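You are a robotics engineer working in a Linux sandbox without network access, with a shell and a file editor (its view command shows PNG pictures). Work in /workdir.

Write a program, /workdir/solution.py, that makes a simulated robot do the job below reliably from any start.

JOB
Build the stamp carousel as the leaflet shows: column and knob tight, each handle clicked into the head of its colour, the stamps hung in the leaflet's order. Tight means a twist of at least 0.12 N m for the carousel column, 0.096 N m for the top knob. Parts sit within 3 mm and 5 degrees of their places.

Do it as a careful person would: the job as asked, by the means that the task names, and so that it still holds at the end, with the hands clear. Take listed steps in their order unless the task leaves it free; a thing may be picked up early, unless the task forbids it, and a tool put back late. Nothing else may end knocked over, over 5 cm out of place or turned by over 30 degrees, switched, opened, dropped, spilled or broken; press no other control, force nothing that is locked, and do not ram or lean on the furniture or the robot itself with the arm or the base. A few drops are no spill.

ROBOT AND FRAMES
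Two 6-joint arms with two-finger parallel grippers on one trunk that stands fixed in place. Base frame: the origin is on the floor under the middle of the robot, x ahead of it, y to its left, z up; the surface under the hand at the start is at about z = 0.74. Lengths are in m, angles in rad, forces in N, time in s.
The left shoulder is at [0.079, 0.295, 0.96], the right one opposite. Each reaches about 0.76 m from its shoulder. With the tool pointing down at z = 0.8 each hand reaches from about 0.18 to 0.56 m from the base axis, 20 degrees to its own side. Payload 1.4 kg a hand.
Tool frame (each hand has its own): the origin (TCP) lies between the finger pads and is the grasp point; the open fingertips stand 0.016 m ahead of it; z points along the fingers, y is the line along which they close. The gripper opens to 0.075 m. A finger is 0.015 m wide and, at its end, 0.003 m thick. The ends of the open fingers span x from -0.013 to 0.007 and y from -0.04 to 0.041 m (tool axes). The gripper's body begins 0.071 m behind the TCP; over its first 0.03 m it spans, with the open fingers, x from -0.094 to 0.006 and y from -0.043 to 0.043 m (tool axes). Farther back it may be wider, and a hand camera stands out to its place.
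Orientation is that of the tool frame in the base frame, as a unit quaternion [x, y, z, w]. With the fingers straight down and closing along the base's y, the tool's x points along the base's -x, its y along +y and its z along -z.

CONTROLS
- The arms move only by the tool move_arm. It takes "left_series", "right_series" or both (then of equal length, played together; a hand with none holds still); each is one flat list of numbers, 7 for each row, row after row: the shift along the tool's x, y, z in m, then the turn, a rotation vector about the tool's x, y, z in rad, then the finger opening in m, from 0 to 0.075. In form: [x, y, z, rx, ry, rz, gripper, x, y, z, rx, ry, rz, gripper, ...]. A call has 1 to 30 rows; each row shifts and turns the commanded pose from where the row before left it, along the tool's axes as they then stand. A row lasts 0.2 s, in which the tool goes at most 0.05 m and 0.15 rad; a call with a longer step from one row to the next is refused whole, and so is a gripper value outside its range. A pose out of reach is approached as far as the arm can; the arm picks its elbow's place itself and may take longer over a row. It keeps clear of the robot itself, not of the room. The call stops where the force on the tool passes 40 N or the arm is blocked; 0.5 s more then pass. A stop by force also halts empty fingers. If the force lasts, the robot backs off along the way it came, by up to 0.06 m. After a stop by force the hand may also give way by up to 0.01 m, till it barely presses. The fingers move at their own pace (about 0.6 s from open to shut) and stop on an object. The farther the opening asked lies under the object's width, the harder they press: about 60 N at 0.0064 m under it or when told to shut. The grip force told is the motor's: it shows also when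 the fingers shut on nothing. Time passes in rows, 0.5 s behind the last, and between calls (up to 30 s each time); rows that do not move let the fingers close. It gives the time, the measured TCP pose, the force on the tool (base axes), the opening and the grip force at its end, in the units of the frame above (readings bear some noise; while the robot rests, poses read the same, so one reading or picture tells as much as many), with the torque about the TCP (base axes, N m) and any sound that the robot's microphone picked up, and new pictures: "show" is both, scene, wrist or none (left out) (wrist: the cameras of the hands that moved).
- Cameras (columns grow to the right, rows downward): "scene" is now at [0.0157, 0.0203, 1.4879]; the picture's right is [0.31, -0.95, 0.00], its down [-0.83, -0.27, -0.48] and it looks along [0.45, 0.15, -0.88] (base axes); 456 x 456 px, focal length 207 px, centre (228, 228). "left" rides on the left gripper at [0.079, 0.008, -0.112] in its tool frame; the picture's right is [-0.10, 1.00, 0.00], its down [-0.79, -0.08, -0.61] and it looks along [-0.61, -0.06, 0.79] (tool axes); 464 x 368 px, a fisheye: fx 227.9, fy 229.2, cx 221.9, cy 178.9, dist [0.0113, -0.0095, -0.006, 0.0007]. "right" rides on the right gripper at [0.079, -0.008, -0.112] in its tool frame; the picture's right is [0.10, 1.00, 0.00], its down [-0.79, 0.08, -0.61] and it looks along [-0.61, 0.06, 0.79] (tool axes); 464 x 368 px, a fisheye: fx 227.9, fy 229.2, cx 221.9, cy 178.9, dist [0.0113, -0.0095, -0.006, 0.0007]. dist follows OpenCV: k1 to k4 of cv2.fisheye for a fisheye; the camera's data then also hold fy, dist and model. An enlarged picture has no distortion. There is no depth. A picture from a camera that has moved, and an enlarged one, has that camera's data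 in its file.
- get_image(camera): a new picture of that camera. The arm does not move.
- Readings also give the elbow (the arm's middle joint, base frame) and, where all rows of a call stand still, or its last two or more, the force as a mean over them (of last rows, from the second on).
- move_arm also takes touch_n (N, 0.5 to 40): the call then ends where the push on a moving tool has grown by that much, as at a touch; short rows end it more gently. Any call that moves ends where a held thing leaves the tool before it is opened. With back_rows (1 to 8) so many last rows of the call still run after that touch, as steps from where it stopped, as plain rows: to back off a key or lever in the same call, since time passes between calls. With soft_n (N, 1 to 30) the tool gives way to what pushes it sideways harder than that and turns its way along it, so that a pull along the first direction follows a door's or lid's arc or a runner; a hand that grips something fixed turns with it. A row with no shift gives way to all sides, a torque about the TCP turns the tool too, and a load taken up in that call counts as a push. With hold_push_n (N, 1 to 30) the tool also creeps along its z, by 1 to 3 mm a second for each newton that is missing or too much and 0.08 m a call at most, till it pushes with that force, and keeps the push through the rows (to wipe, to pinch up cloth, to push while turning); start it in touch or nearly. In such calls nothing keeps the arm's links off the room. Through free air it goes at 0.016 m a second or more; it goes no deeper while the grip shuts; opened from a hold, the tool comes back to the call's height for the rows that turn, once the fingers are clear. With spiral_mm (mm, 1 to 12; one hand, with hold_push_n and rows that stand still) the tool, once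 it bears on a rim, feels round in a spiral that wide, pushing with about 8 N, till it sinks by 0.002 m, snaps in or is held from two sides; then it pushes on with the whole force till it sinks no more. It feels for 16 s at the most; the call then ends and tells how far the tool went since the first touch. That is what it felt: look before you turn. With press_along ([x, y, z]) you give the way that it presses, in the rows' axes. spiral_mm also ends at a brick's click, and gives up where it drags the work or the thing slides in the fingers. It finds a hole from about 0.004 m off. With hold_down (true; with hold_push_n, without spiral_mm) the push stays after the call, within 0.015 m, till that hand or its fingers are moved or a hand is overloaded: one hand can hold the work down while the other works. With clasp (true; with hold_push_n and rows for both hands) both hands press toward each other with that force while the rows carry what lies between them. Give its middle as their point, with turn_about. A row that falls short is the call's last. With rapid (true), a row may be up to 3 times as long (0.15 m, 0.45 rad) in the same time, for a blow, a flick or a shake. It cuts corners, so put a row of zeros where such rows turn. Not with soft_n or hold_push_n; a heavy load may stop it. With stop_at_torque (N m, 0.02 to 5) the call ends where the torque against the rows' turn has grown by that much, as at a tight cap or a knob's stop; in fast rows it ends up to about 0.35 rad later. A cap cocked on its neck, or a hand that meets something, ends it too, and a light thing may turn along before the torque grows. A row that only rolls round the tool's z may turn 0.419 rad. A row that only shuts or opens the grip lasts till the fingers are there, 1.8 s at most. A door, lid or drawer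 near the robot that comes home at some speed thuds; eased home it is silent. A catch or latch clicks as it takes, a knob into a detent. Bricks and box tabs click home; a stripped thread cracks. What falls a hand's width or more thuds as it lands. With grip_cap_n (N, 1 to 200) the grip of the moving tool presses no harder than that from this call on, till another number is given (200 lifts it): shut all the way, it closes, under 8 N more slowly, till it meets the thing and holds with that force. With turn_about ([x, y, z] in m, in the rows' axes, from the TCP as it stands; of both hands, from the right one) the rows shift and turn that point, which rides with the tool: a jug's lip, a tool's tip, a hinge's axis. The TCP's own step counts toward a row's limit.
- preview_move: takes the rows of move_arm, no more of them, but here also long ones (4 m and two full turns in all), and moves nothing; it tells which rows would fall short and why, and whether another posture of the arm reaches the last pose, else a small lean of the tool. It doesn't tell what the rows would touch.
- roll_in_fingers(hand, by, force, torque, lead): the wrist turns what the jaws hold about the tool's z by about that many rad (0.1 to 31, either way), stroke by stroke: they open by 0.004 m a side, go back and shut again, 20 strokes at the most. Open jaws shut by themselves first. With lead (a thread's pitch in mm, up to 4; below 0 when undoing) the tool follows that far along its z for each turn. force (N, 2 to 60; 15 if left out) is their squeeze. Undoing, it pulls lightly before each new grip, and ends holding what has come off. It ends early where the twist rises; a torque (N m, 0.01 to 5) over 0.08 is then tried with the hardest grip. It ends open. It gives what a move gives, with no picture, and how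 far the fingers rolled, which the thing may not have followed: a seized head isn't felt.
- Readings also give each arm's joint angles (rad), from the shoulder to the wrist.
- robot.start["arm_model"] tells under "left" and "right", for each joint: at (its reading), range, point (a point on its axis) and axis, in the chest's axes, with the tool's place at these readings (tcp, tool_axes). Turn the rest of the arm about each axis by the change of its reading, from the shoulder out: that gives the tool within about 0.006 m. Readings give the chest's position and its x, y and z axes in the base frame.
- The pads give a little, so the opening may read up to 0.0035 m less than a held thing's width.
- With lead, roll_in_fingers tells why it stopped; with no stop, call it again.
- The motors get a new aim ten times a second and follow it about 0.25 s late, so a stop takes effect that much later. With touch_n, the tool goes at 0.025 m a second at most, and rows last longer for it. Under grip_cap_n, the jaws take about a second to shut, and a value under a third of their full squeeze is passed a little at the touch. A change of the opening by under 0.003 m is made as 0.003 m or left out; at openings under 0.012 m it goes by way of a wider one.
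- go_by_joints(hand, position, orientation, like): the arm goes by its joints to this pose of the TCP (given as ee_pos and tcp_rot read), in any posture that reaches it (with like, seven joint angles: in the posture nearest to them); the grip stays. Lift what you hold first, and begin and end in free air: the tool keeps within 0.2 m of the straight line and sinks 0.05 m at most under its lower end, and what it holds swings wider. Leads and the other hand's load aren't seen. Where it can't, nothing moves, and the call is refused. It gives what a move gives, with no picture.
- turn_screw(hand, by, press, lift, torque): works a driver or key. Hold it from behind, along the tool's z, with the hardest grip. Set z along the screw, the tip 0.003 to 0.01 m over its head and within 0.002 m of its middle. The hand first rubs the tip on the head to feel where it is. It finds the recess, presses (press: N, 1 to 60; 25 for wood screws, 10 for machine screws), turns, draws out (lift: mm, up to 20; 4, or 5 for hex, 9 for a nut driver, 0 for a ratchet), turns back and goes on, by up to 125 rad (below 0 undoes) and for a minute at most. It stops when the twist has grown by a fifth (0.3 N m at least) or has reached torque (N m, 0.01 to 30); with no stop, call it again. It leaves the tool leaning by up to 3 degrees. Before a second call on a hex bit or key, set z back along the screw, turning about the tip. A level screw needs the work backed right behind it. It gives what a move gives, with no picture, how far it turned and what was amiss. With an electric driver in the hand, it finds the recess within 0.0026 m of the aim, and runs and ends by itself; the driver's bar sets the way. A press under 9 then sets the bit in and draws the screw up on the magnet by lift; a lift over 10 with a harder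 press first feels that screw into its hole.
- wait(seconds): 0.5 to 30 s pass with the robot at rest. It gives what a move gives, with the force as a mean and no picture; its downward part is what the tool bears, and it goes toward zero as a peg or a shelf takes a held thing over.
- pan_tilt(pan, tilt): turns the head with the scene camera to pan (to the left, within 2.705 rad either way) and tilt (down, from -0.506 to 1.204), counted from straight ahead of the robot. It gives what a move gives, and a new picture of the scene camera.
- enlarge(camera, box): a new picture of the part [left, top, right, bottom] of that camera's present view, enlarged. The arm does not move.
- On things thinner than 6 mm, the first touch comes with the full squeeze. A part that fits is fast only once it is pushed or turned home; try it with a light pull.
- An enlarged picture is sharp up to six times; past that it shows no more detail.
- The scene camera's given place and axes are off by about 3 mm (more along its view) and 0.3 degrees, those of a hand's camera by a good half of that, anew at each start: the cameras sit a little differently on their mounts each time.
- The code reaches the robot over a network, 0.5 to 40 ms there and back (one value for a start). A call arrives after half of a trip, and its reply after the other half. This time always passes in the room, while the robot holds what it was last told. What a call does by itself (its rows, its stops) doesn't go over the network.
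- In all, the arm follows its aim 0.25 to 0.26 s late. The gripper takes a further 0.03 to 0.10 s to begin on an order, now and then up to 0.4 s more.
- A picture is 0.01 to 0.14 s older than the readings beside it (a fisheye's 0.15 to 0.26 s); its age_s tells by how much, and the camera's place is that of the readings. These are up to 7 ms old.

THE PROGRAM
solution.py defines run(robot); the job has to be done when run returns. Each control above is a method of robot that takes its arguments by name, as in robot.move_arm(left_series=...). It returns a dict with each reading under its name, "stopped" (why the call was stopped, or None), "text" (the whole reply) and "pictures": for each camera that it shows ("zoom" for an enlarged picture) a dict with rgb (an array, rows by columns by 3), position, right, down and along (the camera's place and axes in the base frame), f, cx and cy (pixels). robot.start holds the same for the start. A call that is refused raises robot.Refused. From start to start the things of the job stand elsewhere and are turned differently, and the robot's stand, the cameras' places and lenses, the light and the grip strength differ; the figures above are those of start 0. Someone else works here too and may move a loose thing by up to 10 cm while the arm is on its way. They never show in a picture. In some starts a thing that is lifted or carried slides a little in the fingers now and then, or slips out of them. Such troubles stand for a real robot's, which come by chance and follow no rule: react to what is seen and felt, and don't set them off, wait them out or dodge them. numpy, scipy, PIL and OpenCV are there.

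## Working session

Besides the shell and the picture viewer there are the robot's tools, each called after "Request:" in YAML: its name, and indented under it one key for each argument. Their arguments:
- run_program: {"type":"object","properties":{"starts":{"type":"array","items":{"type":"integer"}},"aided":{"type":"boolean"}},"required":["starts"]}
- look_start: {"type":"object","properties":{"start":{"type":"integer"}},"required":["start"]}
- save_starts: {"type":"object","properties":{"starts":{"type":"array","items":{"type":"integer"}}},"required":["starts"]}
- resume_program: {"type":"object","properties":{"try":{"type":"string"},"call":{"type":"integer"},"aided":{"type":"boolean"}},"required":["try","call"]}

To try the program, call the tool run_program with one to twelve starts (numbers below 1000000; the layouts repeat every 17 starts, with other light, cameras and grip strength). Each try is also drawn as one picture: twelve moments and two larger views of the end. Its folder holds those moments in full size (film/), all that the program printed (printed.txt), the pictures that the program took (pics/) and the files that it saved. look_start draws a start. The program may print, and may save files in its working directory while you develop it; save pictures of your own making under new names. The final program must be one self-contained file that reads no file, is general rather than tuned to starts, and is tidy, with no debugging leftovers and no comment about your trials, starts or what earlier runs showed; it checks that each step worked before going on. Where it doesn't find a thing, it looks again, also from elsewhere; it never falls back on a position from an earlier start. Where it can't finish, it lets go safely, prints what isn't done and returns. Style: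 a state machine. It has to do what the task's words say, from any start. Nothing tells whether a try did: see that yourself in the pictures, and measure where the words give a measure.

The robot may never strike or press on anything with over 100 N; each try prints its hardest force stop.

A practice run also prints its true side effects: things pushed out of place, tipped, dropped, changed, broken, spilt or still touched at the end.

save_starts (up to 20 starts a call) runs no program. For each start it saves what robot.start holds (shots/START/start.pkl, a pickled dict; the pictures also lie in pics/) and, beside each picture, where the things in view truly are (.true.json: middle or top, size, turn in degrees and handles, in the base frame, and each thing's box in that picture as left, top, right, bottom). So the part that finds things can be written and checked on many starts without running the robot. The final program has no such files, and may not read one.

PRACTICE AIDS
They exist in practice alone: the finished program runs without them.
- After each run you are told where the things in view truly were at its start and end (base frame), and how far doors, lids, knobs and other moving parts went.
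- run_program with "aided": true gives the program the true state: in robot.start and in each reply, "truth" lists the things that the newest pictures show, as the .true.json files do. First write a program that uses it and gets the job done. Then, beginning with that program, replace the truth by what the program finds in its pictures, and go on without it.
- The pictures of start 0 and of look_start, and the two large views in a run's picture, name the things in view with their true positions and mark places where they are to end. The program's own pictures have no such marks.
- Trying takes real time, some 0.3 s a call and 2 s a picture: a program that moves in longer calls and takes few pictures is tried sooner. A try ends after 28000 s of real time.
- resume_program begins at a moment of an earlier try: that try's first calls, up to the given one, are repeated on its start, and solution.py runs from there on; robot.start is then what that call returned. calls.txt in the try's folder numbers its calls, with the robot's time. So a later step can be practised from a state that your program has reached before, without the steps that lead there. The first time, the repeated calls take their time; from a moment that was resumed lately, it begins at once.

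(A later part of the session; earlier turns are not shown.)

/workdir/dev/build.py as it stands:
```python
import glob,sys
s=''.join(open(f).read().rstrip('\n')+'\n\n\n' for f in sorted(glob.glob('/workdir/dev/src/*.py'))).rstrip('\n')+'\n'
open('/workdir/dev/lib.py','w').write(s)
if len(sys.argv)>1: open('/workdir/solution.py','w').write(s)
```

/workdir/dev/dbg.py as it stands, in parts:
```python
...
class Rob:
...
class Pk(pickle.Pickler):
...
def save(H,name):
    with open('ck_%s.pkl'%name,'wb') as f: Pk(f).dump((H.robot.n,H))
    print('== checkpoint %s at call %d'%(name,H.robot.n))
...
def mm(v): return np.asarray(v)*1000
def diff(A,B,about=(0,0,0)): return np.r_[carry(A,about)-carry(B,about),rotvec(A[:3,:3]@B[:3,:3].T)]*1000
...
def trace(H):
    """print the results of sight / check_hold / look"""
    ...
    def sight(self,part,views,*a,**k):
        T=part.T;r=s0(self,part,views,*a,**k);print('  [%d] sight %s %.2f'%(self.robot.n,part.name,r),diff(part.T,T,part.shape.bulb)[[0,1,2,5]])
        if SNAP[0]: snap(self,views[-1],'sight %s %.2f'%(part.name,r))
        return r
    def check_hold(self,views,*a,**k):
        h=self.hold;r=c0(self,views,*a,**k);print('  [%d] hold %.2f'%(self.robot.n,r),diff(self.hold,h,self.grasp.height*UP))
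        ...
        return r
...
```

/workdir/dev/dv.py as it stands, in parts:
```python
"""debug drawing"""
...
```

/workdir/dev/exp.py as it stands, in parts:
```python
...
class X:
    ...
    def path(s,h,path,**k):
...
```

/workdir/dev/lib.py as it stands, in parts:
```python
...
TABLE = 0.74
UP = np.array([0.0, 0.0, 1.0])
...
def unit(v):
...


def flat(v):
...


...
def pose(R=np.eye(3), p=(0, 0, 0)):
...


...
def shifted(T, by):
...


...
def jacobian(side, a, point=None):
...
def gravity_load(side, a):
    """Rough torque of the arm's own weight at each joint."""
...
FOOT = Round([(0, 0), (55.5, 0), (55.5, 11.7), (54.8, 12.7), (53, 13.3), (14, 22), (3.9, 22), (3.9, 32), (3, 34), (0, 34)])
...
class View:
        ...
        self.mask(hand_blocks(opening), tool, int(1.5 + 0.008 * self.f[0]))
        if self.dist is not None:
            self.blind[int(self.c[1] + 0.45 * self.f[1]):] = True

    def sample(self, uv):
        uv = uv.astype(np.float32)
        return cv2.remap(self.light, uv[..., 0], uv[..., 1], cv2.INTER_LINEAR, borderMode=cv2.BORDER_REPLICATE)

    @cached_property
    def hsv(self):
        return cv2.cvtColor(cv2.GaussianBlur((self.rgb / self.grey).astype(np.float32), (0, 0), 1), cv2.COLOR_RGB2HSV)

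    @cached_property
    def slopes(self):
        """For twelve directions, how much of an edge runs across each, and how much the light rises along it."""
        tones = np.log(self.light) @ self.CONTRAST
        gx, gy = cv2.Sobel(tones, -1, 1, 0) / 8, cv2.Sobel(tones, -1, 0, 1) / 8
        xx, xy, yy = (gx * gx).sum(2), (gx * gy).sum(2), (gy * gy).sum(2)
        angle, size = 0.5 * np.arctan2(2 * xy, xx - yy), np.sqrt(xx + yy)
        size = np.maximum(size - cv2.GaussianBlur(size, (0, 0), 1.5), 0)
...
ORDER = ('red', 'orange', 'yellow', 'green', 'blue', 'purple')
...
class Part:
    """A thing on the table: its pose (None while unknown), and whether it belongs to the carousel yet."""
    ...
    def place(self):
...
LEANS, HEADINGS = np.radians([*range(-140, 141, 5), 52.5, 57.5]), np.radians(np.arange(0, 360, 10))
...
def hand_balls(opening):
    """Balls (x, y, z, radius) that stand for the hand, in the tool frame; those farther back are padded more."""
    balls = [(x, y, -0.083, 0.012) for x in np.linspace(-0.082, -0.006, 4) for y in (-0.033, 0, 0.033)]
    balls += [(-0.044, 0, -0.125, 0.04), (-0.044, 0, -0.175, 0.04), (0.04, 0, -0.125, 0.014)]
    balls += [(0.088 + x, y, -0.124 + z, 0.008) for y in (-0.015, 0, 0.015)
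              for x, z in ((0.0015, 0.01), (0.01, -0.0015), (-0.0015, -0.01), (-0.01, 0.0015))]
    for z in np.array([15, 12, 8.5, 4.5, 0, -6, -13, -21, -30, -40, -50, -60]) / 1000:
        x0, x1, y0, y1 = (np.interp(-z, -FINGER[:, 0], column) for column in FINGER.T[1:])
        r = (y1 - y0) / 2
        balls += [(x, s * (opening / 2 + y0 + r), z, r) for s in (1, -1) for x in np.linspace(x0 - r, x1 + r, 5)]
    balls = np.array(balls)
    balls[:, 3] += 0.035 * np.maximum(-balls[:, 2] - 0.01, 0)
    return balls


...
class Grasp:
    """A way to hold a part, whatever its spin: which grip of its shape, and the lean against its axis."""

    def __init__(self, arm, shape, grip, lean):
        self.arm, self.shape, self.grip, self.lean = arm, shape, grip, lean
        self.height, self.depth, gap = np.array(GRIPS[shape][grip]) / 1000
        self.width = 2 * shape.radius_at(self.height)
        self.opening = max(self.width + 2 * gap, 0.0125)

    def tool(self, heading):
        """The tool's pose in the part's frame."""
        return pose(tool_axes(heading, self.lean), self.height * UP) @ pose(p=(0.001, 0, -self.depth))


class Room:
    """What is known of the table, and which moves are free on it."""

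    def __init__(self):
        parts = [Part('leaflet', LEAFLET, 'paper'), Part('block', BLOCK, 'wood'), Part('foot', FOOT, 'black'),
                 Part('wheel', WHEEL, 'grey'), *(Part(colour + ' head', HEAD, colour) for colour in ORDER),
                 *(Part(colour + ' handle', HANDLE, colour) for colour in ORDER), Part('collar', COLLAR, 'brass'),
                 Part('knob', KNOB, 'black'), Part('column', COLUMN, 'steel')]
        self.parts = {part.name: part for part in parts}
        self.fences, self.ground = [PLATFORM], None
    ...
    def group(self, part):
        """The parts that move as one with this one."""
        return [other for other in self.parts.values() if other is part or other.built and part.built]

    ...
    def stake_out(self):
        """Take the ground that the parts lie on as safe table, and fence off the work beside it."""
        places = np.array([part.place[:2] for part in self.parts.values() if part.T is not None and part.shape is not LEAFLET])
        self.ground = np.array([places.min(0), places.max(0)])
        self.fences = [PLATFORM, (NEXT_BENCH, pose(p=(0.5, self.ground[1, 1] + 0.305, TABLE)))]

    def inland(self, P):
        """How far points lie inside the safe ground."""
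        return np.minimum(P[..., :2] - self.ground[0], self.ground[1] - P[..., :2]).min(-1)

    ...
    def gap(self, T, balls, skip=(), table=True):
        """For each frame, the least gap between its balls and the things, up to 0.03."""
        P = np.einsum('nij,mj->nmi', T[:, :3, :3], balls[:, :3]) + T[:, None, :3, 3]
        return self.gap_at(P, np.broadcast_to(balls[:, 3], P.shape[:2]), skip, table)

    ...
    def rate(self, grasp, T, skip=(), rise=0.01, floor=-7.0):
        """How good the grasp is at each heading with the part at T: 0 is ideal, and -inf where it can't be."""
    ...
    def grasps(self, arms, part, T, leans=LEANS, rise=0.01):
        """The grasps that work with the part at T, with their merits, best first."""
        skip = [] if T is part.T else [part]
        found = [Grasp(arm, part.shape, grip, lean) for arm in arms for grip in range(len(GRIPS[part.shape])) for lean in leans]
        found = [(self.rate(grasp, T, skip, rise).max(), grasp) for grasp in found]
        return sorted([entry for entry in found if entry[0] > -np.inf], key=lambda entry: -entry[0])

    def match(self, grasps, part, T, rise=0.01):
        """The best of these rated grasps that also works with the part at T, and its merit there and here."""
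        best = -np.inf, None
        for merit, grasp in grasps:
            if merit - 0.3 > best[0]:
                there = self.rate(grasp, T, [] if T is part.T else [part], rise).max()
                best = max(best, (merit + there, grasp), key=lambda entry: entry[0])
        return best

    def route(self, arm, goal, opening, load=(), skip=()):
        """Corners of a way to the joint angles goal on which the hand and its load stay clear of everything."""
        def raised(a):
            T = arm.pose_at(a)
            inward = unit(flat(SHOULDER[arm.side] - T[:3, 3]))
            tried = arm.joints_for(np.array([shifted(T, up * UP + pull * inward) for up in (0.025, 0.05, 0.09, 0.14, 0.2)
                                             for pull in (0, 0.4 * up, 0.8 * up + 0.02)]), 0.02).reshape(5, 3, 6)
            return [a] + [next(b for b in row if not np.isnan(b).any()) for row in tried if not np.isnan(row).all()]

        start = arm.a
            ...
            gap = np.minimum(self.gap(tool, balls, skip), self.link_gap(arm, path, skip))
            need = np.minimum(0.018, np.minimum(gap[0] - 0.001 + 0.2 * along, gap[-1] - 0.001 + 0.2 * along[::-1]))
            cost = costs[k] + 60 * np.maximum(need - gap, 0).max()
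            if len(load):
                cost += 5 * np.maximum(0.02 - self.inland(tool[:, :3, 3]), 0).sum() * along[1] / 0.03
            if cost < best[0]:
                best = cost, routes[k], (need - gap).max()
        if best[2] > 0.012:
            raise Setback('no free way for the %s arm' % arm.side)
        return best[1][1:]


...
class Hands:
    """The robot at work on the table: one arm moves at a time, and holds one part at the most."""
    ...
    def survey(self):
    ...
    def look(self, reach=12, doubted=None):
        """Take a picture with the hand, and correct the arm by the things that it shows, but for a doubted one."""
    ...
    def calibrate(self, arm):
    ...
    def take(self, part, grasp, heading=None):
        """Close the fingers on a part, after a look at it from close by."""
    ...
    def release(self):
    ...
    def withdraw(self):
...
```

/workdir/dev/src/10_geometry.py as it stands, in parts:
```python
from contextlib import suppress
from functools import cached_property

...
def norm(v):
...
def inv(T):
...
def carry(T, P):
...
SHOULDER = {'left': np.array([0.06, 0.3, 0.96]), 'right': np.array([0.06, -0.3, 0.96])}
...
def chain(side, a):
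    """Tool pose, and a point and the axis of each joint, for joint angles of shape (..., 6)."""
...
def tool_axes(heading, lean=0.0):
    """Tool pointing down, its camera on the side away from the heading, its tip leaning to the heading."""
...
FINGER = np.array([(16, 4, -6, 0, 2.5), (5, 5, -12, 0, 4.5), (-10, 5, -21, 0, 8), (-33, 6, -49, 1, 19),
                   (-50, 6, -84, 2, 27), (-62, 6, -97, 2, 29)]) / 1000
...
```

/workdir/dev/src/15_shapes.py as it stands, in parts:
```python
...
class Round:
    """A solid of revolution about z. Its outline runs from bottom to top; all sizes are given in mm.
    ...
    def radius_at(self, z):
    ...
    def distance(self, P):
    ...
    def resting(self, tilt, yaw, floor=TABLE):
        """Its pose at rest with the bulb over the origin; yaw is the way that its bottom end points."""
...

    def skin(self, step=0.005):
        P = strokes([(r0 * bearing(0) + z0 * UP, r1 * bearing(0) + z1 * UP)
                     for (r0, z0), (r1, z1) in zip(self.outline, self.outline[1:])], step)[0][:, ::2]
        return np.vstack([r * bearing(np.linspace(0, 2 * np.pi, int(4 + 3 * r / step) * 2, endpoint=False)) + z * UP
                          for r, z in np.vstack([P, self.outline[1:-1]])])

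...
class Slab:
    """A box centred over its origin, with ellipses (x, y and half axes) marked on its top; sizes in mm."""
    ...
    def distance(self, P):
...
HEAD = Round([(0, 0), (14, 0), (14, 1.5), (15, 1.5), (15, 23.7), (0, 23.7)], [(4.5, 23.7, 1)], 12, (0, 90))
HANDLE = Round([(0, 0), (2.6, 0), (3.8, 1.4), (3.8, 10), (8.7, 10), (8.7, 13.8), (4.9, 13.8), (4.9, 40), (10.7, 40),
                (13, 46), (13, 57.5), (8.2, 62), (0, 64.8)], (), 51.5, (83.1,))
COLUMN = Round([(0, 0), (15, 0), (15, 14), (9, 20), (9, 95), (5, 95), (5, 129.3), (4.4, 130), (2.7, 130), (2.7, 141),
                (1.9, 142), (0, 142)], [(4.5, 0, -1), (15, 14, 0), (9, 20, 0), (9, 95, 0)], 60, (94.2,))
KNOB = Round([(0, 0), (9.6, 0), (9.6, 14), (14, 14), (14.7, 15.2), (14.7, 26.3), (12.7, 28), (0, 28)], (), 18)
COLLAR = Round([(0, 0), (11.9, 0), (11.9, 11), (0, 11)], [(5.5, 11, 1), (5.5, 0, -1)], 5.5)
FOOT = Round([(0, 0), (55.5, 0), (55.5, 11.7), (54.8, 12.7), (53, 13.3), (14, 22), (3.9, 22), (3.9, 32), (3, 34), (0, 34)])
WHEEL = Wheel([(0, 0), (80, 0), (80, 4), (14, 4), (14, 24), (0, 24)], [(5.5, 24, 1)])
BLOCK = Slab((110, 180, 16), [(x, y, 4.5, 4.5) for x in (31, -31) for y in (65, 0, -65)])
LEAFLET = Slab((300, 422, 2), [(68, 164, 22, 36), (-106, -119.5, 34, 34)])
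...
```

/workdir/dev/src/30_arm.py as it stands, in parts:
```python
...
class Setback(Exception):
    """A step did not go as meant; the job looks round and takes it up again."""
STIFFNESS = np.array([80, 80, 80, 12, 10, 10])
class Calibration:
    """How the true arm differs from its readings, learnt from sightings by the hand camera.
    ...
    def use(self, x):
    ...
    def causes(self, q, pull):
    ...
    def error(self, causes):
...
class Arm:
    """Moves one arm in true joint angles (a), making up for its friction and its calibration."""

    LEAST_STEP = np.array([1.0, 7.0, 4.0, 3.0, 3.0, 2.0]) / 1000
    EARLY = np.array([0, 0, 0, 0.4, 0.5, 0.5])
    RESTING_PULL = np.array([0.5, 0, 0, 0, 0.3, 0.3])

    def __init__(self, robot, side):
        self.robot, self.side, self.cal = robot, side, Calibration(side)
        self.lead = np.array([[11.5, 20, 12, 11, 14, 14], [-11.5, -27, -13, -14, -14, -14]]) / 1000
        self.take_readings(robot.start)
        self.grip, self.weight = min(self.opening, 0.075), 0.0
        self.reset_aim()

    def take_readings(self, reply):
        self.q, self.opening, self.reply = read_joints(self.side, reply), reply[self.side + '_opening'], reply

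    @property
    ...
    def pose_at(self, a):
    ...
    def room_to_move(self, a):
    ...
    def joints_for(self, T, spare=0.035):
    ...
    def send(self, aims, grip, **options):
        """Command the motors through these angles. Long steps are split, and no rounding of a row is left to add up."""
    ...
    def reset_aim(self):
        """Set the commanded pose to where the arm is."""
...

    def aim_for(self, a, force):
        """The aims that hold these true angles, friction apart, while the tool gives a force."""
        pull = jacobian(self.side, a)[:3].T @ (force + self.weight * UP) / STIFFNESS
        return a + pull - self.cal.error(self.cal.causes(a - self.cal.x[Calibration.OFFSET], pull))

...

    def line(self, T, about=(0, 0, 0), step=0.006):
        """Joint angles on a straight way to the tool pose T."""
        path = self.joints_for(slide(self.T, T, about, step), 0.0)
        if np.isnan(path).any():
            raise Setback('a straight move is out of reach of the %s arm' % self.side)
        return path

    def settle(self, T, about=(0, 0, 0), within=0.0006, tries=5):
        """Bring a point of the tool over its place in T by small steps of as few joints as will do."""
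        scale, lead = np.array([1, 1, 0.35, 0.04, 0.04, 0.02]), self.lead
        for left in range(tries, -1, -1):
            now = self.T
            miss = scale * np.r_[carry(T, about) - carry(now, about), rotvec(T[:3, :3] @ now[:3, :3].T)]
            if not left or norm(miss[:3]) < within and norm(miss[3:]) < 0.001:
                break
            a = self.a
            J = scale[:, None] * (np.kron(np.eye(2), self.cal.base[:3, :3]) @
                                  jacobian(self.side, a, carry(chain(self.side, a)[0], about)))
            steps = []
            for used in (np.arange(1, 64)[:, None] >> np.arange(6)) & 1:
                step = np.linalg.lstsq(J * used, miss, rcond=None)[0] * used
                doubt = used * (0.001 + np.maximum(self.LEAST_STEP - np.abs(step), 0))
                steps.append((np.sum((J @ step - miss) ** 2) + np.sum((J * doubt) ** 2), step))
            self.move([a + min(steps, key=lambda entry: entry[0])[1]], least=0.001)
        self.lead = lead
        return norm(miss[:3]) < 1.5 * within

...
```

```bash
cd /workdir/dev; python3 - <<'EOF'
import re
p='src/30_arm.py';s=open(p).read()
s=s.replace('''    EARLY = np.array([0, 0, 0, 0.4, 0.5, 0.5])
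    RESTING_PULL = np.array([0.5, 0, 0, 0, 0.3, 0.3])
''','''    EARLY = np.array([0, 0, 0, 0.4, 0.5, 0.5])
    RESTING = np.array([0.5, 0, 0, 0, 0.3, 0.3])

    # How far a motor's aim must lead its reading, plainly and for each N m of load, and how far that load makes it droop.
    FRICTION, LOAD_FRICTION, DROOP = np.array([(9.5, 7.2, 4.2, 10.1, 11.5, 11.4), (0, 1.9, 1.8, 6, 13, 0), (0, 0.4, 0.5, 1, 6.6, 0)]) / 1000
''')
s=s.replace('''        self.lead = np.array([[11.5, 20, 12, 11, 14, 14], [-11.5, -27, -13, -14, -14, -14]]) / 1000
''','''        self.trim = np.zeros((2, 6))
''')
a=s.index('    def aim_for(');b=s.index('    def line(')
s=s[:a]+'''    def aim_for(self, a, force, way):
        """The aims that bring the joints to these true angles, each moving its way, while the tool gives a force."""
        torque, load = jacobian(self.side, a)[:3].T @ (force + self.weight * UP), gravity_load(self.side, a)
        pull = torque / STIFFNESS
        lead = way * (self.FRICTION + self.LOAD_FRICTION * np.abs(load - torque)) - self.DROOP * load
        lead += (self.trim * [1 + way, 1 - way]).mean(0)
        return a + pull + lead - self.cal.error(self.cal.causes(a - self.cal.x[Calibration.OFFSET], pull))

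    def follow(self, path, grip=None, force=(0, 0, 0), dwell=2, **options):
        """Lead each motor past its friction along true joint angles. Gives what each fell short by, and its last run."""
        aims, way, now, run = [], self.RESTING, self.a, np.zeros(6)
        for a in path:
            step = np.where(np.abs(a - now) > 0.0007, a - now, 0)
            way = np.where(step, np.sign(step), way)
            now, run = now + step, np.where(step * run < 0, 0, run) + step
            aims.append(self.aim_for(now, force, way))
        aims = list(aims + self.EARLY * np.diff([*path, path[-1]], axis=0))
        aims += [aims[-1]] * dwell + [self.aim_for(now, force, self.RESTING)]
        self.send(aims, self.grip if grip is None else grip, **options)
        return now - self.a, run

    def move(self, path, grip=None, least=0.008, gain=0.1, **options):
        """Follow a path through free air, and learn the friction from what it falls short by."""
        short, run = self.follow(path, grip, **options)
        if np.abs(short).max() > 0.04:
            self.reset_aim()
            raise Setback('the %s arm did not get to where it was sent' % self.side)
        self.trim = np.clip(self.trim + gain * np.clip(short, -0.008, 0.008) * [run > least, run < -least], -0.01, 0.01)

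'''+s[b:]
s=s.replace("scale, lead = np.array([1, 1, 0.35, 0.04, 0.04, 0.02]), self.lead","scale, trim = np.array([1, 1, 0.35, 0.04, 0.04, 0.02]), self.trim")
s=s.replace("[1]], least=0.001)\n        self.lead = lead","[1]], least=0.001, gain=0.4)\n        self.trim = trim")
open(p,'w').write(s)
EOF
python3 build.py; grep -n "lead" src/*.py dbg.py | head -20
cat > ../solution.py <<'EOF'
import sys; sys.path.insert(0,'/workdir/dev')
from dbg import *
def run(robot):
    H=Hands(Rob(robot));trace(H);VERB[0]=0
    H.survey();L=H.arms[0];R=H.room
    H.calibrate(L)
    f=R['foot'];save(H,'cal')
    goal=shifted(f.T,[-.02,.085,0])
    best=max(((R.rate(g,f.T)+R.rate(g,goal,[f])).max(),k,g) for k,g in enumerate(Grasp(L,FOOT,0,l) for l in LEANS))
    g=best[2];hd=HEADINGS[(R.rate(g,f.T)+R.rate(g,goal,[f])).argmax()];print(best[0],np.degrees(g.lean),np.degrees(hd))
    H.take(f,g,hd);save(H,'took');print('open',L.opening)
    T0=L.T
    for w in (4,8):
        L.weight=w;L.follow([L.joints_for(T0)]);print('w',w,diff(L.T,T0))
    way=flat(goal[:3,3]-f.T[:3,3])
    for k in (1,2,3,4):
        T=shifted(T0,way*k/4+.001*UP);sh,_=L.follow(L.line(T,step=.004),force=2*unit(way),show='wrist');print(k,diff(L.T,T),mm(sh),L.opening)
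        v=H.look();H.check_hold([v],(8,5,3,2))
    L.weight=0;L.follow([L.a]);H.release();f.T=pose(p=flat(f.T[:3,3])+TABLE*UP);H.withdraw();H.sight(f,[H.look()])
    print(f.T[:3,3],goal[:3,3]);H.use(None)
EOF
python3 -c "
import json;d=json.load(open('/workdir/shots/15/pics/000_scene.true.json'));print(str(d)[:2500])"
```

```text
src/30_arm.py:65:    # How far a motor's aim must lead its reading, plainly and for each N m of load, and how far that load makes it droop.
src/30_arm.py:136:        lead = way * (self.FRICTION + self.LOAD_FRICTION * np.abs(load - torque)) - self.DROOP * load
src/30_arm.py:137:        lead += (self.trim * [1 + way, 1 - way]).mean(0)
src/30_arm.py:138:        return a + pull + lead - self.cal.error(self.cal.causes(a - self.cal.x[Calibration.OFFSET], pull))
src/40_hands.py:78:        others, lead = self.others(plain), max(plain, key=lambda member: member.shape.radius)
src/40_hands.py:79:        if lead.shape is COLUMN:
src/40_hands.py:85:            M = search(views, *lead.item, *start[:2], others, start[2])[1] @ inv(lead.T) if start else np.eye(4)
src/40_hands.py:86:            fine, support, _ = fit(views, [(member.shape, M @ member.T) for member in plain], carry(M, lead.place), LEVEL,
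src/40_hands.py:87:                                   others, (2, 2) if lead.shape is COLUMN else (6, 4, 2, 2))
dbg.py:83:        l=L.lead.copy();sh,run=L.follow(np.linspace(L.a,a+s*np.array([1,-1,-1,1,1,1])*.012,5)[1:]);out.append(sh+np.where(run>0,l[0],l[1]))
dbg.py:90:        l=self.lead.copy();a0=self.a;short,run=f0(self,path,grip,force,dwell,**o)
dbg.py:91:        P=np.array([a0,*path]);LOG.append(dict(side=self.side,a=self.a,q=self.q,lead=l,short=short,run=run,force=np.array(force),w=self.weight,path=P,who=sys._getframe(1).f_code.co_name+'/'+sys._getframe(2).f_code.co_name))
{'time_s': 0.0, 'things': [{'name': 'carousel foot', 'centre': [0.442, 0.214, 0.757], 'size': [0.112, 0.112, 0.034], 'yaw': 156.0, 'tilt': 0, 'foot_top_z': [0.74, 0.774], 'box': [193, 216, 217, 237]}, {'name': 'stamp wheel', 'centre': [0.524, 0.427, 0.752], 'size': [0.159, 0.16, 0.024], 'yaw': -101.0, 'tilt': 0, 'foot_top_z': [0.74, 0.764], 'box': [154, 195, 182, 219]}, {'name': 'brass collar', 'centre': [0.548, 0.174, 0.745], 'size': [0.024, 0.024, 0.011], 'yaw': 94.0, 'tilt': 0, 'foot_top_z': [0.74, 0.751]}, {'name': 'stamp head', 'centre': [0.454, -0.19, 0.752], 'size': [0.03, 0.03, 0.024], 'yaw': -175.0, 'tilt': 0, 'foot_top_z': [0.74, 0.764], 'box': [286, 234, 294, 242]}, {'name': 'stamp head', 'centre': [0.512, 0.093, 0.752], 'size': [0.03, 0.03, 0.024], 'yaw': 135.0, 'tilt': 0, 'foot_top_z': [0.74, 0.764], 'box': [229, 214, 235, 221]}, {'name': 'stamp head', 'centre': [0.398, -0.167, 0.752], 'size': [0.03, 0.03, 0.024], 'yaw': 105.0, 'tilt': 0, 'foot_top_z': [0.74, 0.764], 'box': [280, 244, 289, 252]}, {'name': 'stamp head', 'centre': [0.634, 0.091, 0.752], 'size': [0.03, 0.03, 0.024], 'yaw': -92.0, 'tilt': 0, 'foot_top_z': [0.74, 0.764], 'box': [234, 195, 240, 202]}, {'name': 'stamp head',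 'centre': [0.435, -0.009, 0.752], 'size': [0.03, 0.03, 0.024], 'yaw': -90.0, 'tilt': 0, 'foot_top_z': [0.74, 0.764], 'box': [247, 231, 254, 238]}, {'name': 'stamp head', 'centre': [0.438, -0.067, 0.752], 'size': [0.03, 0.03, 0.024], 'yaw': -129.0, 'tilt': 0, 'foot_top_z': [0.74, 0.764], 'box': [259, 232, 267, 240]}, {'name': 'carousel column', 'centre': [0.579, 0.281, 0.751], 'size': [0.03, 0.03, 0.142], 'yaw': 54.0, 'tilt': 94, 'foot_top_z': [0.728, 0.773], 'box': [195, 195, 213, 204]}, {'name': 'top knob', 'centre': [0.336, 0.174, 0.754], 'size': [0.03, 0.03, 0.028], 'yaw': -95.0, 'tilt': 0, 'foot_top_z': [0.74, 0.768], 'box': [204, 242, 210, 250]}, {'name': 'stamp handle', 'centre': [0.388, 0.047, 0.752], 'size': [0.027, 0.027, 0.064], 'yaw': -160.0, 'tilt': 83, 'foot_top_z': [0.734, 0.769], 'box': [233, 234, 240, 248]}, {'name': 'stamp handle', 'centre': [0.664, -0.189, 0.752], 'size': [0.027, 0.027, 0.064], 'yaw': 83.0, 'tilt': 83, 'foot_top_z': [0.734, 0.769]}, {'name': 'stamp handle', 'centre': [0.596, 0.161, 0.752], 'size': [0.027, 0.027, 0.064], 'yaw': -83.0, 'tilt': 83, 'foot_top_z': [0.734, 0.769], 'box': [216, 199, 229, 205]}, {'name': 'stamp handle', 'centre': [0.353, -0.04, 0.752], 'size': [0.027, 0.027, 0.064], 'yaw': -147.0, 'tilt': 83, 'foot_top_
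```

Request:
run_program:
  starts: [15]

```text
start 15: the program ran to its end; ended at 101 s after 35 calls; force stops 0; side effects: none; picture: runs/044_start15/film.png
truly, at the start (base frame, m): carousel foot middle [0.442, 0.214, 0.757], turned 156.0 degrees; stamp wheel middle [0.524, 0.427, 0.752], turned -101.0 degrees; brass collar middle [0.548, 0.174, 0.745], turned 94.0 degrees; stamp head middle [0.454, -0.19, 0.752], turned -175.0 degrees; stamp head middle [0.512, 0.093, 0.752], turned 135.0 degrees; stamp head middle [0.398, -0.167, 0.752], turned 105.0 degrees; stamp head middle [0.634, 0.091, 0.752], turned -92.0 degrees; stamp head middle [0.435, -0.009, 0.752], turned -90.0 degrees; stamp head middle [0.438, -0.067, 0.752], turned -129.0 degrees; carousel column middle [0.579, 0.281, 0.751], turned 54.0 degrees; top knob middle [0.336, 0.174, 0.754], turned -95.0 degrees; stamp handle middle [0.388, 0.047, 0.752], turned -160.0 degrees; stamp handle middle [0.664, -0.189, 0.752], turned 83.0 degrees; stamp handle middle [0.596, 0.161, 0.752], turned -83.0 degrees; stamp handle middle [0.353, -0.04, 0.752], turned -147.0 degrees; stamp handle middle [0.576, 0.08, 0.752], turned -63.0 degrees
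truly, at the end (base frame, m): carousel foot middle [0.429, 0.301, 0.757], turned 155.0 degrees; stamp wheel middle [0.524, 0.427, 0.752], turned -101.0 degrees; brass collar middle [0.548, 0.174, 0.745], turned 94.0 degrees; stamp head middle [0.454, -0.19, 0.752], turned -175.0 degrees; stamp head middle [0.512, 0.093, 0.752], turned 135.0 degrees; stamp head middle [0.398, -0.167, 0.752], turned 105.0 degrees; stamp head middle [0.634, 0.091, 0.752], turned -92.0 degrees; stamp head middle [0.435, -0.009, 0.752], turned -90.0 degrees; stamp head middle [0.438, -0.067, 0.752], turned -129.0 degrees; carousel column middle [0.579, 0.281, 0.751], turned 54.0 degrees; top knob middle [0.336, 0.174, 0.754], turned -95.0 degrees; stamp handle middle [0.388, 0.047, 0.752], turned -160.0 degrees; stamp handle middle [0.664, -0.189, 0.752], turned 83.0 degrees; stamp handle middle [0.596, 0.161, 0.752], turned -83.0 degrees; stamp handle middle [0.353, -0.04, 0.752], turned -147.0 degrees; stamp handle middle [0.576, 0.08, 0.752], turned -63.0 degrees
== checkpoint cal at call 20
-0.7292390930980566 0.0 350.0
  [21] sight foot 1.00 [-0.1 -0.1 -0.   0. ]
== checkpoint took at call 25
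open 0.0069
w 4 [-0.6  0.1  0.   2.   1.5 -0.1]
w 8 [-0.9 -0.  -0.2  0.4  3.6 -0.1]
1 [ 2.4  0.3 -1.4 -3.4 -0.9 -0.9] [-2.8 -9.3 11.  -0.3  3.   3.7] 0.0069
  [28] hold 1.00 [-1.1  0.   0.  -0.   0.1 -0. ]
2 [  3.8   0.3  -1.2  -3.4 -13.3  -2. ] [-2.3 -2.7  2.  14.3  1.8  4.2] 0.0069
  [29] hold 1.00 [ 0.2 -0.1  0.  -0.   0.1  0. ]
3 [  4.3   0.4  -1.1  -3.3 -16.   -2.3] [-2.3 -2.   1.4 17.4  1.5  4.5] 0.0069
  [30] hold 1.00 [ 0.2  0.   0.  -0.   0.1  0. ]
4 [  4.6   0.2  -0.4  -0.  -19.4  -1.7] [-0.4  1.2 -0.3 18.7 -0.8  2.1] 0.0069
  [31] hold 1.00 [ 0.1 -0.2  0.  -0.   0.1  0. ]
  [34] sight foot 1.00 [ 0.3 -0.1 -0.   0. ]
[0.4 0.3 0.7] [0.4 0.3 0.7]
```

```bash
cd /workdir/runs; ls 030_start0 | head -20; for r in 028 030 031 033 034 041; do f=$(ls ${r}_start0/*.py 2>/dev/null | head -1); echo "#### $r $f"; [ -n "$f" ] && sed -n '3,60p' $f; done
```

```text
calls.txt
ck_tight.pkl
film
film.png
pics
printed.txt
solution.py
#### 028 028_start0/solution.py
def run(robot):
    H=load(robot,'023_start0/ck_up.pkl');L=H.arm;rb=H.robot;trace(H);F=H.room['foot'];p=H.held
    L.reset_aim();L.weight=1.5;a=L.a
    for s in (1,-1,1,-1,1,-1): L.move(np.linspace(L.a,a+s*.01,4)[1:])
    print(mm(L.lead).ravel())
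    tool=H.aim_at(F,.037);tip=H.hold[:3,3]
    def st(tag): print(tag,mm(carry(inv(F.T),(L.T@H.hold)[:3,3])),mm((L.T@H.hold)[:2,2]),rb.n)
    st('aimed')
    a=L.take_aim(tip,carry(F.T,.0333*UP));st('on arc');print(mm(carry(inv(F.T),carry(L.pose_at(a),tip))),mm(a-L.a))
    path=[*np.linspace(L.a,a,4)[1:]]
    L.follow(path);st('dipped')
    for k in range(3):
        T=L.T;T=shifted(T,flat(F.place-carry(T,tip))-.003*UP)
        L.follow(L.line(T,tip,.0015),force=-1.0*UP);st('down')
    L.follow([L.a],force=-5*UP);st('pushed');tru(H,'column');v=H.look();st('looked');snap(H,H.close_up(v,F.place+np.array([(.03,.03,.04),(-.03,-.03,.02)])),'in');save(H,'in')
#### 030 030_start0/solution.py
def run(robot):
    H=load(robot,'028_start0/ck_in.pkl');L=H.arm;rb=H.robot;trace(H);F=H.room['foot'];p=H.held
    tip=H.hold[:3,3];g=H.grasp
    def z(): return carry(inv(F.T),(L.T@H.hold)[:3,3])
    def twist(by,force,pitch=0.0,grip=None):
        T=L.T@H.hold;yaw=np.arctan2(T[1,0],T[0,0]);t=np.linspace(0,1,int(abs(by)/.13)+2)[1:]
        P=pose(rot((yaw+by*t)[:,None]*UP),flat(F.T[:3,3])+(T[2,3]+pitch*by*t/(2*np.pi))[:,None]*UP)
        path=L.joints_for(P@inv(H.hold),0.0);assert not np.isnan(path).any()
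        sh,run=L.follow(path,grip,force=-force*UP);return sh
    def span(s): return (L.cal.x[17]+s*1.9-L.a[5])
    print(L.a,span(1),span(-1))
    for k in range(12):
        for j in range(2):
            s=twist(span(-1)/(2-j),3,.00125);print(k,mm(z()),mm(s),mm((L.T@H.hold)[:2,2]),L.reply['left_ft_torque'][2],rb.n)
            if 'crack' in L.reply['text'] or 'click' in L.reply['text']: tail(L.reply)
        if s[5]<-.022: break
        w=L.weight;L.weight=0;L.set_grip(.03);z0=z()[2];twist(span(1),0);L.set_grip(0.0);print('   regrip dz',mm(z()[2]-z0),mm(z()))
        H.hold=inv(L.T)@shifted(L.T@H.hold,(z0-z()[2])*UP)
    v=H.look();tru(H,'column');tru(H,'foot');save(H,'tight')
#### 031 031_start0/solution.py
def run(robot):
    H=load(robot,'030_start0/ck_tight.pkl');L=H.arm;rb=H.robot;trace(H);trace2(H);R=H.room;F=R['foot'];C=R['column'];VERB[0]=0
    H.release();C.T=F.T@pose(p=.022*UP);L.move(L.line(backed(L.T,.075)),least=1)
    W=R['wheel'];H.take(W,Grasp(L,WHEEL,0,0));H.lift(.03);band(L,'wheel');L.weight=1.0
    goal=H.spun(C.T@pose(p=.148*UP));v=H.carry_to(goal);H.check_hold([v]);save(H,'wheel')
    H.enter(C,.130);H.lower(C,.094,1.0);H.release();H.withdraw();W.T=C.T@pose(rot(UP*np.arctan2(*(inv(C.T)@W.T)[1::-1,0])),.095*UP);H.sight(W,[H.look()]);tru(H,'wheel')
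    save(H,'wheelon')
#### 033 033_start0/solution.py
def run(robot):
    H=load(robot,'031_start0/ck_wheelon.pkl');L=H.arm;rb=H.robot;trace(H);trace2(H);R=H.room;F=R['foot'];C=R['column'];VERB[0]=0
    H.arms[1].reset_aim()
    for q in R.parts.values(): q.built=q.name in('foot','column','wheel')
    p=R['collar'];t=time.time();goal=C.T@pose(p=.119*UP)
    g=H.choose(p,R.grasps([L],p,goal,np.radians([0]),.03));H.take(p,g);H.lift(.02)
    H.carry_to(H.spun(C.T@pose(p=.148*UP)));H.aim_at(C,.148)
    H.enter(C,.130);H.lower(C,.118,1.0);H.release();H.withdraw();p.T=goal;p.built=True;tru(H,'collar')
    p=R['knob'];goal=C.T@pose(p=.130*UP);puts=R.grasps([L],p,goal,[0.],.02);print([(round(m,1),g.grip) for m,g in puts])
    g=H.choose(p,puts);H.take(p,g);H.lift(.02);print(time.time()-t)
    H.carry_to(H.spun(C.T@pose(p=.149*UP)));H.aim_at(C,.146);save(H,'knob')
    H.enter(C,.142);H.lower(C,.130,3.0);H.look();tru(H,'knob');save(H,'knobin')
#### 034 034_start0/solution.py
def run(robot):
    H=load(robot,'033_start0/ck_knobin.pkl');L=H.arm;rb=H.robot;trace(H);trace2(H);R=H.room;F=R['foot'];C=R['column'];VERB[0]=0
    p=H.held;n=0
    for k in range(20):
        t=H.twist(F,-1,.001,1.5);print(k,'%.2f'%t,mm((L.T@H.hold)[:3,3]-C.T[:3,3]),L.reply['left_ft_torque'][2],rb.n)
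        if 'crack' in L.reply['text'] or 'click' in L.reply['text']: tail(L.reply)
        n+=t>.17
        if n==2: break
        T=L.T;L.set_grip(.04);z0=H.height_on(C);H.twist(F,1);H.lower(C,z0);L.set_grip(0.0,grip_cap_n=200 if n else 30)
        H.hold=inv(L.T)@shifted(L.T@H.hold,(z0-H.height_on(C))*UP)
    H.release();H.withdraw();p.T=C.T@pose(p=.13*UP);p.built=True;H.sight(F,[H.look()]);tru(H,'knob');tru(H,'foot');save(H,'knobon')
#### 041 041_start0/solution.py
def run(robot):
    H=load(robot,'034_start0/ck_knobon.pkl');L=H.arm;rb=H.robot;trace(H);trace2(H);R=H.room;F=R['foot'];C=R['column'];R.stake_out();logfric()
    L.cal.sightings.pop();L.cal.use(L.cal.x);H.travel(pose(tool_axes(-.5,0),(.35,.15,.92)));H.sight(F,[H.look(doubted=F)]);VERB[0]=0
    p,h=R['red handle'],R['red head'];goal=h.T@pose(p=.0137*UP)
    puts=R.grasps(H.arms,p,goal,np.radians([50,52.5,55,57.5,60]),.02);print([(round(m,1),g.arm.side[0],g.grip,round(np.degrees(g.lean))) for m,g in puts[:5]])
    g=H.choose(p,puts,False);print(g.arm.side,g.grip,np.degrees(g.lean));H.take(p,g);H.lift(.02);A=H.arm
    H.carry_to(H.spun(h.T@pose(p=.031*UP)));H.aim_at(h,.028);save(H,'over')
    H.enter(h,.0237);save(H,'in')
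    for f in (2,5,8,12,16,20,25,30):
        d=H.lower(h,.0137,f);print(f,A.reply[A.side+'_wrist_force']);tail(A.reply)
        if d<.001: break
    H.lower(h,.0137,0);H.release();H.withdraw();H.look();snap(H,H.close_up(H.look(),h.place+np.array([(.04,.04,.06),(-.04,-.04,0)])),'in');tru(H,'handle');save(H,'clicked')
```

```bash
cd /workdir/dev; cp -r src src_old1; python3 - <<'EOF'
p='src/15_shapes.py';s=open(p).read()
s=s.replace('''COLUMN = Round(''','''STAMP = Round([(0, 0), (14, 0), (14, 1.5), (15, 1.5), (15, 23.7), (8.7, 23.7), (8.7, 27.5), (4.9, 27.5), (4.9, 53.7), (10.7, 53.7),
               (13, 59.7), (13, 71.2), (8.2, 75.7), (0, 78.5)], (), 65.2, (0, 91.5))
COLUMN = Round(''')
s=s.replace("(9, 95, 0)], 60, (94.2,))","(9, 95, 0)], 60, (0, 94.2))")
s=s.replace("(12.7, 28), (0, 28)], (), 18)","(12.7, 28), (0, 28)], (), 18, (0, 90))")
s=s.replace("[(5.5, 11, 1), (5.5, 0, -1)], 5.5)","[(5.5, 11, 1), (5.5, 0, -1)], 5.5, (0, 90))")
s=s.replace('''BLOCK = Slab(''','''CAROUSEL = Round([(0, 0), (56, 0), (56, 67), (75, 67), (81, 117), (73, 147), (15, 158), (0, 158)])
BLOCK = Slab(''')
open(p,'w').write(s)
EOF
cat > src/35_planning.py <<'EOF'
# ---------------------------------------------------------------- planning

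LEANS, HEADINGS = np.radians([*range(-140, 141, 5), 52.5, 57.5]), np.radians(np.arange(0, 360, 10))
RISE = 0.02 * UP
PLATFORM, NEXT_BENCH = (Slab((200, 1000, 200), []), pose(p=(0.078, 0, 0.675))), Slab((900, 400, 80), [])

# Where a part may be gripped, best first: the height on its axis, how far that point lies ahead of the TCP,
# and the gap beside it for each open finger.
GRIPS = {HEAD: [(13, 8, 5), (19, 12, 4)], COLLAR: [(7, 11.5, 5)], KNOB: [(21, 7, 5), (22, 11, 4)],
         WHEEL: [(14, 9, 5), (18, 11, 5)], FOOT: [(29, 11, 5)], COLUMN: [(80, 8.5, 5), (60, 8.5, 4), (40, 9.5, 3.5)],
         HANDLE: [(51.5, 8, 5), (52, 11, 3.5), (27, 10, 5), (27, 12.5, 2.5)], STAMP: [(66, 9, 5), (66, 11, 3.5), (41, 10, 4)]}


@cache
def hand_balls(opening):
    """Balls (x, y, z, radius) that stand for the hand, in the tool frame; those farther back are padded more."""
    balls = [(x, y, -0.083, 0.012) for x in np.linspace(-0.082, -0.006, 4) for y in (-0.033, 0, 0.033)]
    balls += [(-0.044, 0, -0.125, 0.04), (-0.044, 0, -0.175, 0.04), (0.04, 0, -0.125, 0.014)]
    balls += [(0.088 + x, y, -0.124 + z, 0.008) for y in (-0.015, 0, 0.015)
              for x, z in ((0.0015, 0.01), (0.01, -0.0015), (-0.0015, -0.01), (-0.01, 0.0015))]
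    for z in np.array([15, 12, 8.5, 4.5, 0, -6, -13, -21, -30, -40, -50, -60]) / 1000:
        x0, x1, y0, y1 = (np.interp(-z, -FINGER[:, 0], column) for column in FINGER.T[1:])
        r = (y1 - y0) / 2
        balls += [(x, s * (opening / 2 + y0 + r), z, r) for s in (1, -1) for x in np.linspace(x0 - r, x1 + r, 5)]
    balls = np.array(balls)
    balls[:, 3] += 0.035 * np.maximum(-balls[:, 2] - 0.01, 0)
    return balls


def skin_balls(shape, T=np.eye(4)):
    P = carry(T, shape.skin)
    return np.c_[P, np.zeros(len(P))]


def backed(T, by):
    return T @ pose(p=-by * UP)


def best_first(entries):
    return sorted([entry for entry in entries if entry[0] > -np.inf], key=lambda entry: -entry[0])


class Grasp:
    """A way to hold a part, whatever its spin: which grip of its shape, and the lean against its axis."""

    def __init__(self, arm, shape, grip, lean):
        self.arm, self.shape, self.grip, self.lean = arm, shape, grip, lean
        self.height, self.depth, gap = np.array(GRIPS[shape][grip]) / 1000
        self.width = 2 * shape.radius_at(self.height)
        self.opening = max(self.width + 2 * gap, 0.0125)
        self.back = max(0.045, (shape.length - self.height - self.depth + 0.026) * (abs(lean) < 0.3))

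    def tool(self, heading):
        """The tool's pose in the part's frame."""
        return pose(tool_axes(heading, self.lean), self.height * UP) @ pose(p=(0.001, 0, -self.depth))


class Room:
    """What is known of the table, and which moves are free on it."""

    def __init__(self):
        parts = [Part('leaflet', LEAFLET, 'paper'), Part('block', BLOCK, 'wood'), Part('foot', FOOT, 'black'),
                 Part('wheel', WHEEL, 'grey'), *(Part(colour + ' head', HEAD, colour) for colour in ORDER),
                 *(Part(colour + ' handle', HANDLE, colour) for colour in ORDER), Part('collar', COLLAR, 'brass'),
                 Part('knob', KNOB, 'black'), Part('column', COLUMN, 'steel')]
        self.parts = {part.name: part for part in parts}
        self.fences, self.ground = [PLATFORM], None

    def __getitem__(self, name):
        return self.parts[name]

    def join(self, colour):
        """Make one part of a head and the handle that is clicked into it."""
        stamp = Part(colour + ' stamp', STAMP, colour, self.parts.pop(colour + ' head').T)
        del self.parts[colour + ' handle']
        self.parts[stamp.name] = stamp

    def group(self, part):
        """The parts that move as one with this one."""
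        return [other for other in self.parts.values() if other is part or other.built and part.built]

    def loose(self):
        return [part for part in self.parts.values() if part.shape in GRIPS and not part.built]

    def items(self, skip=()):
        return [part.item for part in self.parts.values() if part.T is not None and part not in skip]

    def stake_out(self):
        """Take the ground that the parts lie on as safe table, and fence off the work beside it."""
        places = np.array([part.place[:2] for part in self.parts.values() if part.T is not None and part.shape is not LEAFLET])
        self.ground = np.array([places.min(0), places.max(0) + [0, 0.06]])
        self.fences = [PLATFORM, (NEXT_BENCH, pose(p=(0.5, self.ground[1, 1] + 0.245, TABLE)))]

    def inland(self, P):
        """How far points lie inside the safe ground."""
        return np.minimum(P[..., :2] - self.ground[0], self.ground[1] - P[..., :2]).min(-1)

    def grid(self):
        return np.stack(np.meshgrid(*(np.arange(low, high, 0.01) for low, high in self.ground.T), [0]), -1).reshape(-1, 3)

    @staticmethod
    def space(P, items, heights=(0.01, 0.025, 0.12)):
        """How far the items are from an upright line through each point."""
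        return np.min([shape.distance(carry(inv(T), P + (TABLE + z) * UP)) for shape, T in items for z in heights], 0)

    def spots(self, part, allowed, count=50):
        """Points of the table with the most room round them, and how much room each has."""
        P = self.grid()
        room = np.minimum(np.minimum(self.inland(P) + 0.01, 0.1), self.space(P, self.items([part]) + self.fences)) * allowed(P)
        found, merit = [], np.where(room > 0.03, room - 0.05 * P[:, 0], -np.inf)
        while len(found) < count and merit.max() > -np.inf:
            k = merit.argmax()
            found.append((P[k], room[k]))
            merit[norm(P - P[k]) < 0.032] = -np.inf
        return found

    def places(self, part, tilt, worth, allowed):
        """Free poses for a part on the table, best first; worth() rates the part where it is supposed to be."""
        here, start, found = part.T, part.place, []
        for spot, free in self.spots(part, allowed):
            cost = 0.5 * np.exp((0.035 - free) / 0.015) + 0.3 * norm(flat(spot - start))
            for yaw in np.arange(12 if tilt else 1) * np.pi / 6:
                T = part.shape.resting(tilt, yaw)
                part.T = T = shifted(T, flat(spot - carry(T, part.shape.middle)))
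                if self.gap(T[None], skin_balls(part.shape), [part], None)[0] > 0.012 and self.inland(part.place) > 0.015:
                    found.append((worth() - cost, T))
        part.T = here
        return best_first(found)

    def gap(self, T, balls, skip=(), floor=TABLE):
        """For each frame, the least gap between its balls and the things, up to 0.03."""
        P = np.swapaxes(T[:, :3, :3] @ balls[:, :3].T + T[:, :3, 3:], 1, 2)
        return self.gap_at(P, np.broadcast_to(balls[:, 3], P.shape[:2]), skip, floor)

    def gap_at(self, P, radius, skip=(), floor=TABLE):
        gap = np.minimum(P[..., 2] - (floor or 0) - radius, 0.03)
        low, high = (P - radius[..., None]).min((0, 1)) - 0.03, (P + radius[..., None]).max((0, 1)) + 0.03
        for shape, T in self.items(skip) + self.fences:
            middle = carry(T, shape.middle)
            if np.all((middle > low - shape.size) & (middle < high + shape.size)):
                near = np.square(P - middle).sum(-1) < np.square(shape.size + radius + 0.03)
                gap[near] = np.minimum(gap[near], shape.distance(carry(inv(T), P[near])) - radius[near])
        return gap.min(-1)

    def link_gap(self, arm, a, skip=()):
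        _, points, _ = chain(arm.side, a)
        t = np.linspace(0, 1, 6)[:, None]
        P = carry(arm.cal.base, points[:, 2, None] * t + points[:, 3, None] * (1 - t))
        return self.gap_at(P, np.full(P.shape[:2], 0.055), skip)

    def rate(self, grasp, part, T, way=RISE, floor=-7.0):
        """How good the grasp is at each heading with the part at T and a way out: 0 is ideal, and -inf where it can't be."""
        arm, tool, skip = grasp.arm, T @ grasp.tool(HEADINGS), [] if T is part.T else [part]
        merit = np.full(len(HEADINGS), -np.inf)
        ok = (tool[:, 2, 2] < -0.45) & (np.abs(tool[:, 2, 1]) < 0.7)
        if not ok.any():
            return merit
        ways = np.stack([tool, backed(tool, 0.02), backed(tool, grasp.back), shifted(tool, way)])
        a = arm.joints_for(ways)
        ok &= ~np.isnan(a).any((0, 2))
        if not ok.any():
            return merit
        spare = arm.room_to_move(a[:, ok]).min(0) / [0.1, 0.1, 0.3, 0.12, 0.12, 0.15]
        merit[ok] = -np.exp(-spare).sum(1) - 0.5 * (1 + tool[ok, 2, 2]) - 3 * tool[ok, 2, 1] ** 2 - 0.15 * grasp.grip
        merit[ok] -= 0.04 * (a[0, ok, 4] ** 2 + a[0, ok, 5] ** 2)
        ok &= merit > floor
        if ok.any():
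            balls = hand_balls(grasp.opening)
            parts = [self.gap(way[ok], balls[which], skip) for way, which in
                     ((ways[0], balls[:, 2] > -0.025), (ways[0], balls[:, 2] < -0.025), (ways[1], ...), (ways[2], ...))]
            gaps = np.array(parts + [self.link_gap(arm, a[0, ok], skip)])
            merit[ok] -= (2 * np.exp(-gaps / np.array([0.0015, 0.003, 0.002, 0.003, 0.005])[:, None])).max(0)
        return np.where(ok & (merit > floor), merit, -np.inf)

    def grasps(self, arms, part, T, leans=LEANS, way=RISE):
        """The grasps that work with the part at T, with their merits, best first."""
        found = [Grasp(arm, part.shape, grip, lean) for arm in arms for grip in range(len(GRIPS[part.shape])) for lean in leans]
        return best_first([(self.rate(grasp, part, T, way).max(), grasp) for grasp in found])

    def match(self, grasps, part, T, least=-np.inf):
        """The best of these rated grasps that also works with the part at T, and its merit there and here."""
        best = least, None
        for merit, grasp in grasps:
            if merit - 0.4 > best[0]:
                best = max(best, (merit + self.rate(grasp, part, T).max(), grasp), key=lambda entry: entry[0])
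        return best

    def route(self, arm, goal, opening, load=(), skip=()):
        """Corners of a way to the joint angles goal on which the hand and its load stay clear of everything."""
        def raised(a):
            T = arm.pose_at(a)
            inward = unit(flat(SHOULDER[arm.side] - T[:3, 3]))
            tried = arm.joints_for(np.array([shifted(T, up * UP + pull * inward) for up in (0.025, 0.05, 0.09, 0.14, 0.2)
                                             for pull in (0, 0.4 * up, 0.8 * up + 0.02)]), 0.02).reshape(5, 3, 6)
            return [a] + [next(b for b in row if not np.isnan(b).any()) for row in tried if not np.isnan(row).all()]

        start = arm.a
        balls = np.vstack([hand_balls(round(opening, 3)), *load])
        routes = [np.array([start, a, (a + b) / 2 + bend, b, goal]) for a in raised(start) for b in raised(goal)
                  for bend in np.array([0, 0.12, 0.3, 0.6])[:, None] * [0, -1, 0.6, 0.4, 0, 0]]
        t = np.linspace(0, 1, 9)[1:, None]
        paths = np.array([np.concatenate([r[:1]] + [a + t * (b - a) for a, b in zip(r, r[1:])]) for r in routes])
        tools = arm.pose_at(paths)
        runs = np.cumsum(np.pad(norm(np.diff(tools[..., :3, 3], axis=1)) + 0.1 * norm(np.diff(paths, axis=1)), [(0, 0), (1, 0)]), 1)
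        costs = runs[:, -1] + 9 * (arm.room_to_move(paths[:, 1:-1]).min((1, 2)) < -0.01)
        if len(load):
            costs += 2 * np.maximum(tools[..., 2, 3].max(1) - tools[:, [0, -1], 2, 3].max(1), 0)
        best = np.inf, None
        for k in np.argsort(costs):
            if costs[k] > best[0]:
                break
            along = np.linspace(0, runs[k, -1], int(runs[k, -1] / 0.012) + 2)
            path = np.stack([np.interp(along, runs[k] + 1e-9 * np.arange(runs.shape[1]), q) for q in paths[k].T], 1)
            tool = arm.pose_at(path)
            gap = np.minimum(self.gap(tool, balls, skip, TABLE + 0.01), self.link_gap(arm, path, skip))
            need = np.minimum(0.027, np.minimum(gap[0] + 0.3 * along, gap[-1] + 0.3 * along[::-1]) - 0.001)
            lack = np.maximum(need - gap, 0) / (np.maximum(need, 0) + 0.003)
            cost = costs[k] + 2 * lack.max() + 6 * lack.max() ** 2
            if len(load):
                cost += 5 * np.maximum(0.02 - self.inland(tool[:, :3, 3]), 0).sum() * along[1] / 0.03
            if cost < best[0]:
                best = cost, routes[k], lack.max()
        if best[2] > 0.7:
            raise Setback('no free way for the %s arm' % arm.side)
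        return best[1][1:]
EOF
python3 - <<'EOF'
p='/workdir/dev/src/15_shapes.py';s=open(p).read()
s=s.replace('''    def skin(self, step=0.005):
        P =''','''    @cached_property
    def skin(self):
        step = 0.012
        P =''')
open(p,'w').write(s)
p='/workdir/dev/src/10_geometry.py';s=open(p).read()
s=s.replace("from contextlib import suppress\nfrom functools import cached_property","from collections import Counter\nfrom contextlib import suppress\nfrom enum import Enum\nfrom functools import cache, cached_property")
open(p,'w').write(s)
EOF
python3 --version; cat dv.py ds.py build.py
```

```text
Python 3.13.15
"""debug drawing"""
from lib import *
def draw(view,items,gain=None,scale=1,col=(255,255,0),im=None):
    if im is None:
        gain=gain or 150/np.percentile(view.rgb,70)
        im=np.clip(view.rgb*gain,0,255).astype(np.uint8)
        if scale!=1: im=cv2.resize(im,None,fx=scale,fy=scale,interpolation=cv2.INTER_CUBIC)
    if items:
        P,uv,n=contours(view,items)
        for p in uv: cv2.circle(im,tuple((((p+.5)*scale-.5)*16).astype(int)),12,col,-1,16,4)
    return im
def allparts():
    ps=[Part('leaflet',LEAFLET,'paper'),Part('block',BLOCK,'wood'),Part('foot',FOOT,'black'),Part('wheel',WHEEL,'grey')]
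    ps+=[Part(c+' head',HEAD,c) for c in ORDER]+[Part(c+' handle',HANDLE,c) for c in ORDER]
    return ps+[Part('collar',COLLAR,'brass'),Part('knob',KNOB,'black'),Part('column',COLUMN,'steel')]
import pickle,glob
def load(s):
    f=[g for g in glob.glob('/workdir/runs/01[012]_start%d/log.pkl'%s)][0]
    return pickle.load(open(f,'rb'))
import glob,sys
s=''.join(open(f).read().rstrip('\n')+'\n\n\n' for f in sorted(glob.glob('/workdir/dev/src/*.py'))).rstrip('\n')+'\n'
open('/workdir/dev/lib.py','w').write(s)
if len(sys.argv)>1: open('/workdir/solution.py','w').write(s)
```

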